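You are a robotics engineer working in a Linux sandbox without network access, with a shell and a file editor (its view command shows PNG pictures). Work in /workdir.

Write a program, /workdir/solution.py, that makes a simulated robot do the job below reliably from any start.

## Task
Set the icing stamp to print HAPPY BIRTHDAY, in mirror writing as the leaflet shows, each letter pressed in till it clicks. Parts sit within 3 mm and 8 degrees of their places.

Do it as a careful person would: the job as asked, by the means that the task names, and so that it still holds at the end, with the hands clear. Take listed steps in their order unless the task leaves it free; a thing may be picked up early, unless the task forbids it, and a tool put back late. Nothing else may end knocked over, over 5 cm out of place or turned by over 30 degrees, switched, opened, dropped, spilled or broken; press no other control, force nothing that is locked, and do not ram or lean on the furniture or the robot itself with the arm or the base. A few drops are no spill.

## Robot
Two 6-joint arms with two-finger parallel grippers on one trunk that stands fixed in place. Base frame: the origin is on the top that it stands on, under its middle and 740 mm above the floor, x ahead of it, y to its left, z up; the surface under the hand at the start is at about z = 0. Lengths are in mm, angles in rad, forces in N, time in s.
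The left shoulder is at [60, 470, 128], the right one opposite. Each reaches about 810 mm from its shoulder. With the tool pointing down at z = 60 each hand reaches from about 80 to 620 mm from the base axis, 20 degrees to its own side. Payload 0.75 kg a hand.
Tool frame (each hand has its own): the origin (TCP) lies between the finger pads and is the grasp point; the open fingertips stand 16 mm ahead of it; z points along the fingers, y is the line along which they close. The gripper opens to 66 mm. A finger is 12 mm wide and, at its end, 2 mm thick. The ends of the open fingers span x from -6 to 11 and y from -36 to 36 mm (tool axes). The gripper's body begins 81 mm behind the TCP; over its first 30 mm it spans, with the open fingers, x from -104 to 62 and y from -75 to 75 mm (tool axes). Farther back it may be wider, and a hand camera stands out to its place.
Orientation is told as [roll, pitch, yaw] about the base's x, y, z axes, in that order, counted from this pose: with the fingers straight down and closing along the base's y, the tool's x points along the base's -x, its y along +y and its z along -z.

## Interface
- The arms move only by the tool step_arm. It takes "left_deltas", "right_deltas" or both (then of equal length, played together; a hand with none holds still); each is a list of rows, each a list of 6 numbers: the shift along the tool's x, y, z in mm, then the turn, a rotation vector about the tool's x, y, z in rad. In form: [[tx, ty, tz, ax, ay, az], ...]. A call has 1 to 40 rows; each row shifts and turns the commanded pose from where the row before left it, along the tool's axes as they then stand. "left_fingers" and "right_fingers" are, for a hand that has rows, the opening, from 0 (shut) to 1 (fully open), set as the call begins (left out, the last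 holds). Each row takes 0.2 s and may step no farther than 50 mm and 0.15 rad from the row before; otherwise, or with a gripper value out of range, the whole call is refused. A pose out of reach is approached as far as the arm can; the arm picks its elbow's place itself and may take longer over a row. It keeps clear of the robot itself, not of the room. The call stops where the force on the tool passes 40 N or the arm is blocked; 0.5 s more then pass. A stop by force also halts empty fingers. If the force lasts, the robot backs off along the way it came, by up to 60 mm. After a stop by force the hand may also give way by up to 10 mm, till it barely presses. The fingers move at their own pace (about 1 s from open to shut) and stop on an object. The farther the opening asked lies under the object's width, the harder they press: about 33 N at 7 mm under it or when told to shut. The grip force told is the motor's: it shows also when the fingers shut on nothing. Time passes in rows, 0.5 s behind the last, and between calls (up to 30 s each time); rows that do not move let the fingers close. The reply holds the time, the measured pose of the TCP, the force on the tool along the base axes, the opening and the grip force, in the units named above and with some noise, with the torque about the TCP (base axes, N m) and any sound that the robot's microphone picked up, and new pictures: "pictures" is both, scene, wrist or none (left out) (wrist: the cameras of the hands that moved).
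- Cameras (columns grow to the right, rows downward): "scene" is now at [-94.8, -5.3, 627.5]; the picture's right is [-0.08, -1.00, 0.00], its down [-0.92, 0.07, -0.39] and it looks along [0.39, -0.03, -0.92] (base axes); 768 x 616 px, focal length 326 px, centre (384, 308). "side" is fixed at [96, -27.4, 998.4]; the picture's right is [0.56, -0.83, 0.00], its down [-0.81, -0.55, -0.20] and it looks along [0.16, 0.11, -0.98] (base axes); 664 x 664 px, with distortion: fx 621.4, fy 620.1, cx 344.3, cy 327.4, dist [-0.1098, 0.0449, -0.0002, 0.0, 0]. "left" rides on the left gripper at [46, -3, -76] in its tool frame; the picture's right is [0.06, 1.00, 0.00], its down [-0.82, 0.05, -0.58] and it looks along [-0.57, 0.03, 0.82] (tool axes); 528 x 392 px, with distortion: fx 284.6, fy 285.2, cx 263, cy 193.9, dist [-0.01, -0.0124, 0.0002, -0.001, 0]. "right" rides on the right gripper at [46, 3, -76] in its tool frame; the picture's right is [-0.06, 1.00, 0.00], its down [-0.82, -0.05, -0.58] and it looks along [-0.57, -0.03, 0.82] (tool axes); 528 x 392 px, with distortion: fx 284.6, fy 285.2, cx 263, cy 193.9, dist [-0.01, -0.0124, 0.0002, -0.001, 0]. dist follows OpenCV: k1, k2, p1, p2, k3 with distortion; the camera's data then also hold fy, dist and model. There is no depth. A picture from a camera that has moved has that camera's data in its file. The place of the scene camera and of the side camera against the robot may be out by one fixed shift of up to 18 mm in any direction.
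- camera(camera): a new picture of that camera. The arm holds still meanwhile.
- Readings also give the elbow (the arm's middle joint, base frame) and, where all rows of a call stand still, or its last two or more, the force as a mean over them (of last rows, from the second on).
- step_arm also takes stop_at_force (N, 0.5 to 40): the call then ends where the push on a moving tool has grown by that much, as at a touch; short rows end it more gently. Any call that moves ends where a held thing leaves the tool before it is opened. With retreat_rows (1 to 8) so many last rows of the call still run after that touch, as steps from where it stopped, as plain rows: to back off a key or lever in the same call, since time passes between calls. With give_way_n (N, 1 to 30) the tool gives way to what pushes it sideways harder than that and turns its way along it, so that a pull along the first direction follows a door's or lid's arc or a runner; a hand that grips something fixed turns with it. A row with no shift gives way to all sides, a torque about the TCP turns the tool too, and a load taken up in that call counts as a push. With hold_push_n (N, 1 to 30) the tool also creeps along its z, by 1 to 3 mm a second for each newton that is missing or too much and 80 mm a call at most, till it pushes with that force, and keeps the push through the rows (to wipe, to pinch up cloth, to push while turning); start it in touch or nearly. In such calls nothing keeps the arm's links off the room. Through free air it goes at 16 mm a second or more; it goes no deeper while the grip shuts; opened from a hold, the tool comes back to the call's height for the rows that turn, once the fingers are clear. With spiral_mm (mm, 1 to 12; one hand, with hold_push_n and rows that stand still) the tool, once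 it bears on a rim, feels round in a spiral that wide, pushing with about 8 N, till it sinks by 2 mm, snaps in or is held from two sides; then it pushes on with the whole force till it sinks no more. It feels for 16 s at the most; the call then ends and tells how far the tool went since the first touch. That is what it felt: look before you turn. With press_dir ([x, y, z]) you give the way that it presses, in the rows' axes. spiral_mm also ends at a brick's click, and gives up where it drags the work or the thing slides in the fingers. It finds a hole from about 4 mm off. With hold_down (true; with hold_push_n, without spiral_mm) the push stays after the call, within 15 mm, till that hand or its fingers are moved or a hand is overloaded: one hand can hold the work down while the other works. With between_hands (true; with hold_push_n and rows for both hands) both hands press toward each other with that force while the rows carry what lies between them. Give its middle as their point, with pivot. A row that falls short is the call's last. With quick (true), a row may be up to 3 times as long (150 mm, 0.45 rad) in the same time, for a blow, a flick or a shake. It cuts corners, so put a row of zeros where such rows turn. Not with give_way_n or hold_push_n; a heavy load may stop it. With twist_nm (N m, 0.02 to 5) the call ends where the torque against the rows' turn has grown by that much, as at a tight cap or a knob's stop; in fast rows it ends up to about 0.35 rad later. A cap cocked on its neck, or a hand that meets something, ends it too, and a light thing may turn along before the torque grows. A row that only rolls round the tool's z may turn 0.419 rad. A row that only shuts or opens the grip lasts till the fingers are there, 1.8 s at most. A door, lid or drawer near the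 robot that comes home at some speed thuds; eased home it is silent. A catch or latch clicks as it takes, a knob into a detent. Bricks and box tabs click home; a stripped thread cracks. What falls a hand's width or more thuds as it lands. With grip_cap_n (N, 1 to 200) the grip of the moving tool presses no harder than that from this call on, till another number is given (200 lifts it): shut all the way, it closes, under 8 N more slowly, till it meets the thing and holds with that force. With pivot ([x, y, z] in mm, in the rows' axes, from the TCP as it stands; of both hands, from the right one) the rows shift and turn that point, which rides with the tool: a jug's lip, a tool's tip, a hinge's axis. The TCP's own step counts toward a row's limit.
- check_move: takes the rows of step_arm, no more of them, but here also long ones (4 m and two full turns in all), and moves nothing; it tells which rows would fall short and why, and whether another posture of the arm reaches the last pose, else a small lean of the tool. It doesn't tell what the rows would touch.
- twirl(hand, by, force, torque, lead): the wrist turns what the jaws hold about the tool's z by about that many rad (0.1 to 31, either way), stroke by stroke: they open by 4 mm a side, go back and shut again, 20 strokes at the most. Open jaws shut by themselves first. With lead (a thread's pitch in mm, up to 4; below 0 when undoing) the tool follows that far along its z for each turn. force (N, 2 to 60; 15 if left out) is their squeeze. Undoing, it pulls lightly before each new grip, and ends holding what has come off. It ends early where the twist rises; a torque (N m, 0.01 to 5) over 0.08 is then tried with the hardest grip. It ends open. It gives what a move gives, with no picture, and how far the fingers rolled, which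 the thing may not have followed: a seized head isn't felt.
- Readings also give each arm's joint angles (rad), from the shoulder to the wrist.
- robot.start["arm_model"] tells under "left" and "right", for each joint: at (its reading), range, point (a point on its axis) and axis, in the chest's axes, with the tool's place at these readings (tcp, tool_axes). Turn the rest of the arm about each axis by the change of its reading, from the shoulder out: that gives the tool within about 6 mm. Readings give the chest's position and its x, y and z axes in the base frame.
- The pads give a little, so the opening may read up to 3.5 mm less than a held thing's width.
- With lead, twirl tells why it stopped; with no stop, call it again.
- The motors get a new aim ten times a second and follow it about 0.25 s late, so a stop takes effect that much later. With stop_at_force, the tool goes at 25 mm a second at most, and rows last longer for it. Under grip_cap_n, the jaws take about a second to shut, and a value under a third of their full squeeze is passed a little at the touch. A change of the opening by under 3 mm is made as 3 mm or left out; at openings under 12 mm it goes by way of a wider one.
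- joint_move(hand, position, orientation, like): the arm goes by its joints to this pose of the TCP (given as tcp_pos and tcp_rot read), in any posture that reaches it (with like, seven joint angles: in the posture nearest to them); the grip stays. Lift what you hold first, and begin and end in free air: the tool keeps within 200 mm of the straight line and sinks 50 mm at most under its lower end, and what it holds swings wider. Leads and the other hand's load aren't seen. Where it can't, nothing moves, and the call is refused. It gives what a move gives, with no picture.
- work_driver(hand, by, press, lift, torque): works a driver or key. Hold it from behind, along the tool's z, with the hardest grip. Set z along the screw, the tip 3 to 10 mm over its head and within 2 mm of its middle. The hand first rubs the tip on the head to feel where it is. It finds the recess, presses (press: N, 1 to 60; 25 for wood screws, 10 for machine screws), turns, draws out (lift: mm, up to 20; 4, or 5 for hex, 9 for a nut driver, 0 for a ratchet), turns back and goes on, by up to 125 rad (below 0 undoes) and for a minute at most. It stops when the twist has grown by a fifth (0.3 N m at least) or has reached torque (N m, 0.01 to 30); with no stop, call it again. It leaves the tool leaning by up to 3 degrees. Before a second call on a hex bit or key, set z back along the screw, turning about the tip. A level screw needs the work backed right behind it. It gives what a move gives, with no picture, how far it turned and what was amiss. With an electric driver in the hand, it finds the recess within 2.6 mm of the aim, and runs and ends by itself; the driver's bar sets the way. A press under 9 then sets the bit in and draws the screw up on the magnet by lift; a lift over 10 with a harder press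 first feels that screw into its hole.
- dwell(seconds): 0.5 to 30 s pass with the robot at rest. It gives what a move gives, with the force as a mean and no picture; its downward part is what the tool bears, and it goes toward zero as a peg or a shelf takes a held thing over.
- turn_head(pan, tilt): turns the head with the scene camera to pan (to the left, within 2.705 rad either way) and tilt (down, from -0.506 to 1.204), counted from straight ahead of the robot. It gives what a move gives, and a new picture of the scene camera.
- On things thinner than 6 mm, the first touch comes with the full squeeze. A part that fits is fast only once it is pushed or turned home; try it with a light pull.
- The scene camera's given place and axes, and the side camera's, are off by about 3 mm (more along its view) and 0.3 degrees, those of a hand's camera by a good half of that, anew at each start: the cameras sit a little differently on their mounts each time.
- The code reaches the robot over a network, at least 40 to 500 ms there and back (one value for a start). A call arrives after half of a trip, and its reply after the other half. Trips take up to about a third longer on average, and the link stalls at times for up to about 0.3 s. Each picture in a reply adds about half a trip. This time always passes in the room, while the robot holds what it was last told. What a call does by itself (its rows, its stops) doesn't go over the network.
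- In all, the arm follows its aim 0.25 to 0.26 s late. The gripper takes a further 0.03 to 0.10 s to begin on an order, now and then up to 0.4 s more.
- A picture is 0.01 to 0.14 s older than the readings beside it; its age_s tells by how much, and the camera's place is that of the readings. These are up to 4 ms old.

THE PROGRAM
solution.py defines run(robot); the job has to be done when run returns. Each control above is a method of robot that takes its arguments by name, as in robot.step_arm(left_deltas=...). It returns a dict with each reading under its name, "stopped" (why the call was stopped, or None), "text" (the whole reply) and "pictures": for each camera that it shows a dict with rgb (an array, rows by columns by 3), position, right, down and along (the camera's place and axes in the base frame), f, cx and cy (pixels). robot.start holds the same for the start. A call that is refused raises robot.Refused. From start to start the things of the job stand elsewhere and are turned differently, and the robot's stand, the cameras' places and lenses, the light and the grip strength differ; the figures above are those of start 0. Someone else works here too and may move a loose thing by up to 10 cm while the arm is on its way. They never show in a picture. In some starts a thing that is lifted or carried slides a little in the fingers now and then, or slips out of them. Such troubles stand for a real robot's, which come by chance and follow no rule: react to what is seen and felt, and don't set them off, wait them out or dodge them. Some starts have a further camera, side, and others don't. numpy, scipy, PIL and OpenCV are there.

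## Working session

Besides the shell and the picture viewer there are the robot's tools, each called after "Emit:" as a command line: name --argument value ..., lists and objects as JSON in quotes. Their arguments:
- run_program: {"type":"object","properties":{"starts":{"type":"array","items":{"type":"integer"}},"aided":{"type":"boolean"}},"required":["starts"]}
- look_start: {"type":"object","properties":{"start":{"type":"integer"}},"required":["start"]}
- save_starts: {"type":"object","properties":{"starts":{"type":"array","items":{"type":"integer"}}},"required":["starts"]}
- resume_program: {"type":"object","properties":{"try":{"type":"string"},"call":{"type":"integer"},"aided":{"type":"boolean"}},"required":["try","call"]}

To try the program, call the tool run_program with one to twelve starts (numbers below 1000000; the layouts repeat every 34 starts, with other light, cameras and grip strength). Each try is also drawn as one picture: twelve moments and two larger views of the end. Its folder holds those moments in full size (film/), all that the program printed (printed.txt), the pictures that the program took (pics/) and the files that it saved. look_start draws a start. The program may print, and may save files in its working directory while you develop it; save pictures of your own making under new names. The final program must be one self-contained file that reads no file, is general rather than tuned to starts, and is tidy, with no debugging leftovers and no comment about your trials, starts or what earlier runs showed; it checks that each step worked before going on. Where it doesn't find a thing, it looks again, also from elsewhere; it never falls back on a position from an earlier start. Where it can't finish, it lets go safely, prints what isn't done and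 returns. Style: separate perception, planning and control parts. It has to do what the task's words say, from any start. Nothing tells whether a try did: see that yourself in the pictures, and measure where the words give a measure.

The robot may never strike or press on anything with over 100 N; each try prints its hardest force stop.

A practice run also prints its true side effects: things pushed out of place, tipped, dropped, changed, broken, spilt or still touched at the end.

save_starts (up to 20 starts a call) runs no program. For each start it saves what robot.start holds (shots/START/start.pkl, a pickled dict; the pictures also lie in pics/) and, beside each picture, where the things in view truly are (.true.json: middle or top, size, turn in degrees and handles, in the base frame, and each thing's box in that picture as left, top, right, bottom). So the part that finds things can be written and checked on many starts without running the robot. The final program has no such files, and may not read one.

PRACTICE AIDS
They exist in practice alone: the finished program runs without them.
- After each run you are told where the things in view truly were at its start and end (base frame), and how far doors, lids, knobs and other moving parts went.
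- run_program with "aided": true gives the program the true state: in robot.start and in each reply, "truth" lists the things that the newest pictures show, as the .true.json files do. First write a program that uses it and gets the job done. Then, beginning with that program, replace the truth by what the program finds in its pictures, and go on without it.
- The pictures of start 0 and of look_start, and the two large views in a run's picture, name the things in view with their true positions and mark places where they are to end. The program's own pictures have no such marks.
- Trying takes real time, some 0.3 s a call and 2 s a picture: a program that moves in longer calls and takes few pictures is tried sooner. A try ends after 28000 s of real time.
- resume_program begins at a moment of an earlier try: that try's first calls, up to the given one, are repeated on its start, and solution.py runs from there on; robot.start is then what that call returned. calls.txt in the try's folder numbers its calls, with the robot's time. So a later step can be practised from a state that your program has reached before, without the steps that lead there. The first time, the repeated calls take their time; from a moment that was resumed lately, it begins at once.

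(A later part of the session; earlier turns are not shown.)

View /workdir/v/after.png

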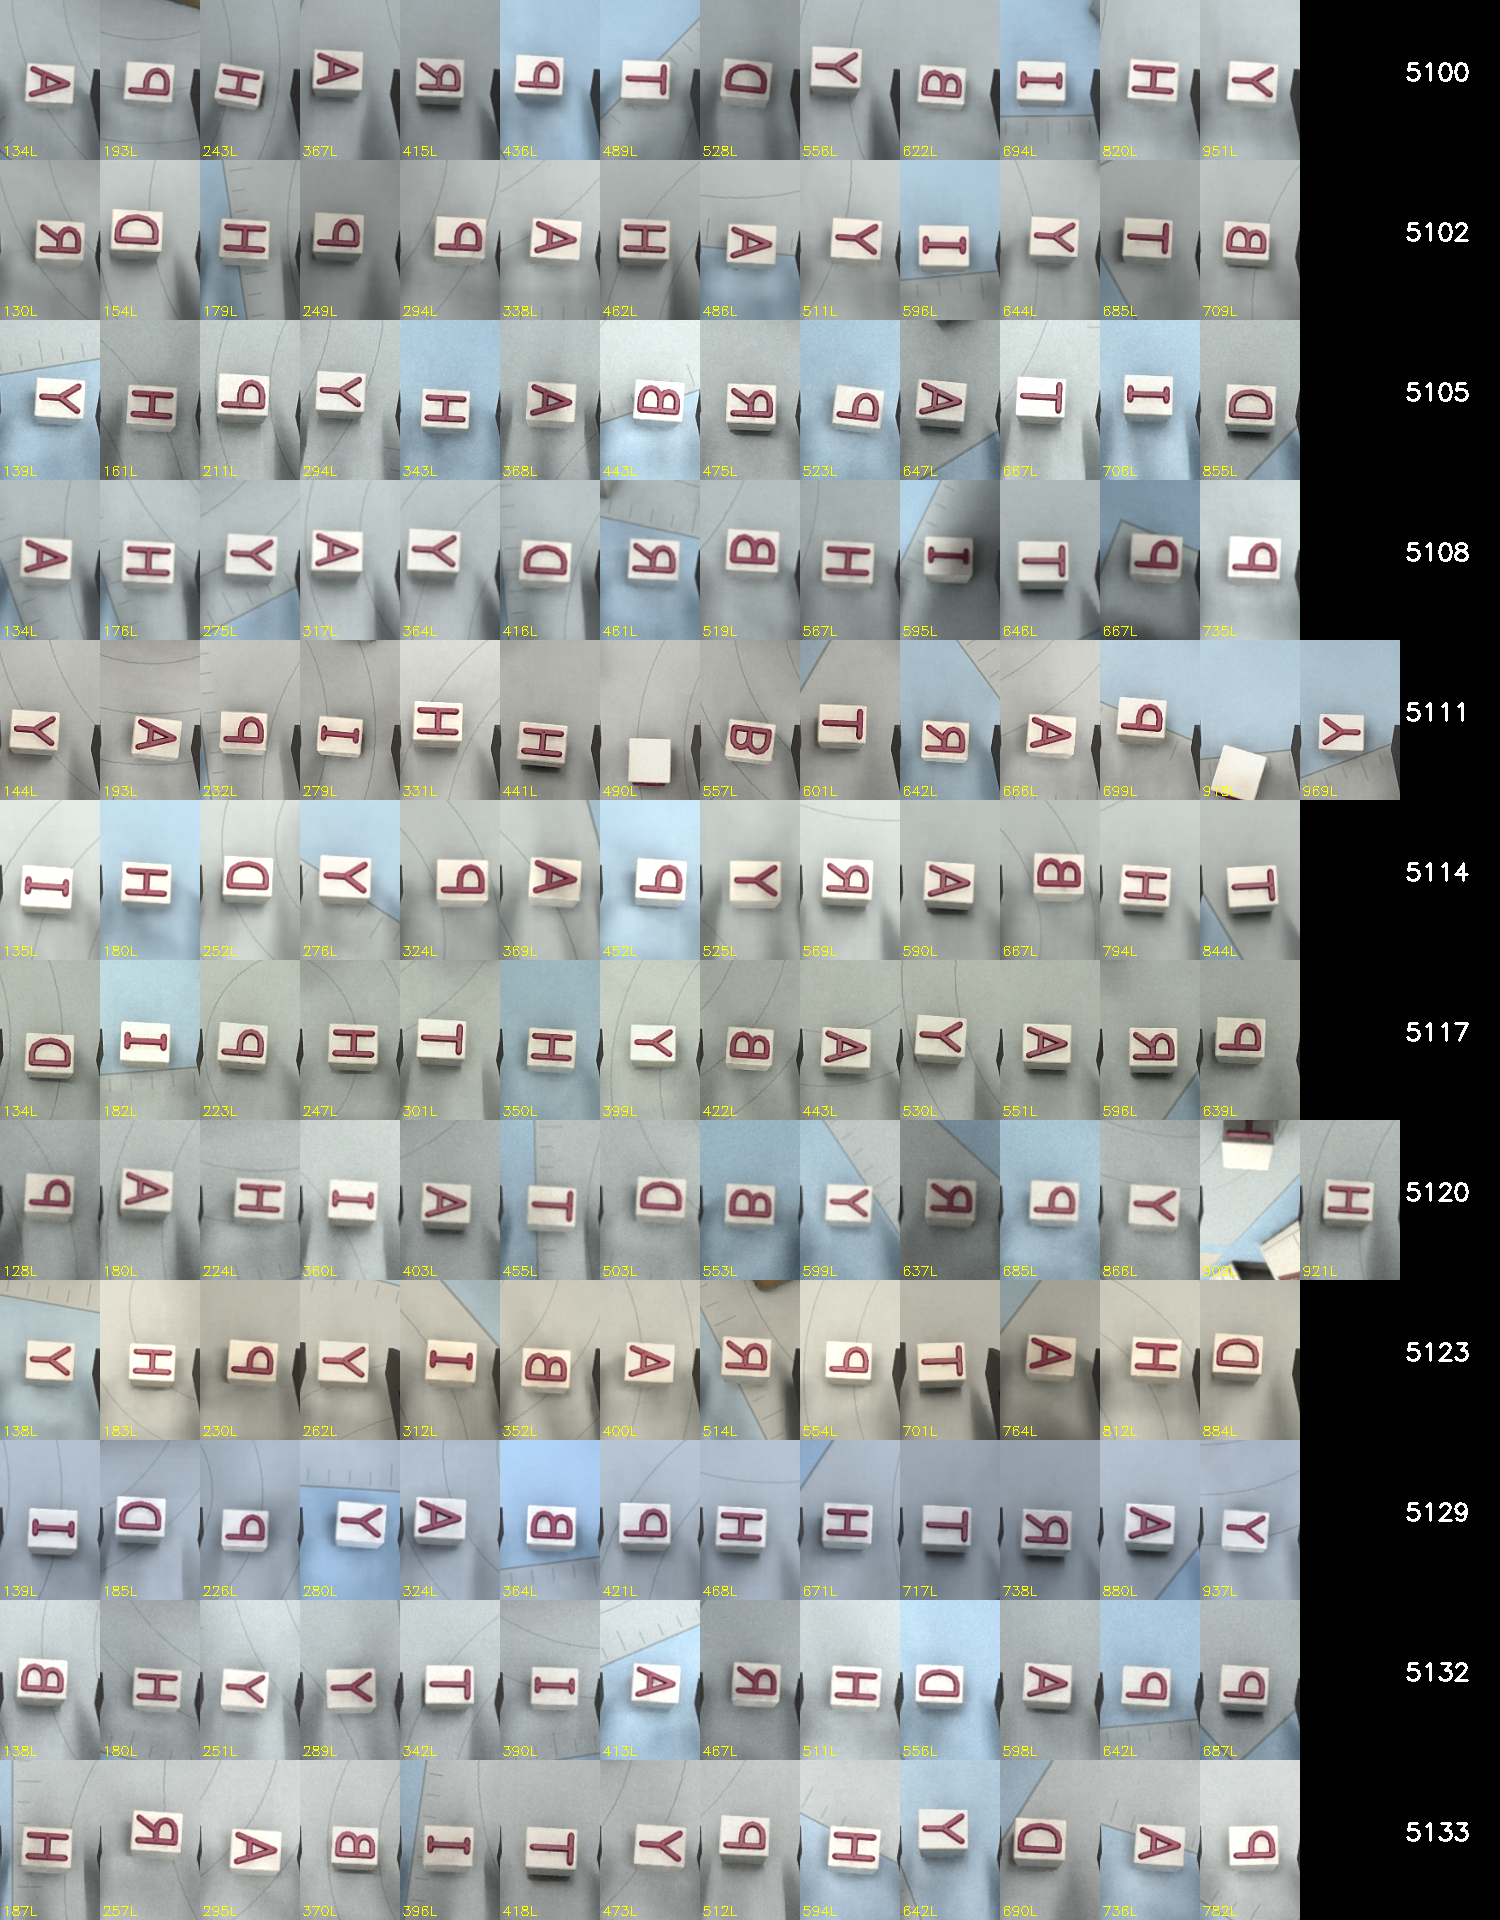

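View /workdir/runs/038_start5133/film.png

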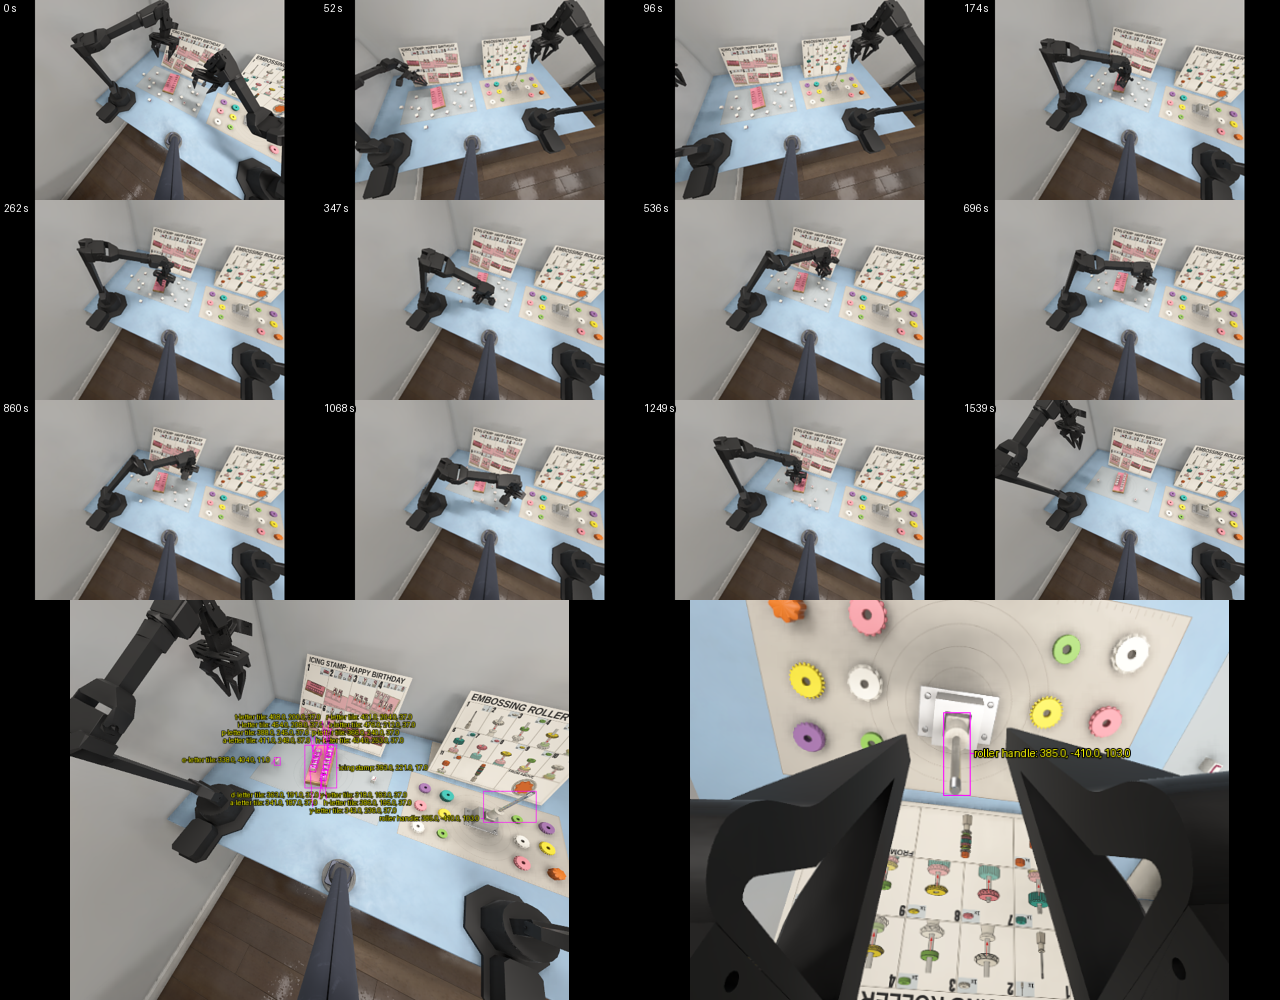

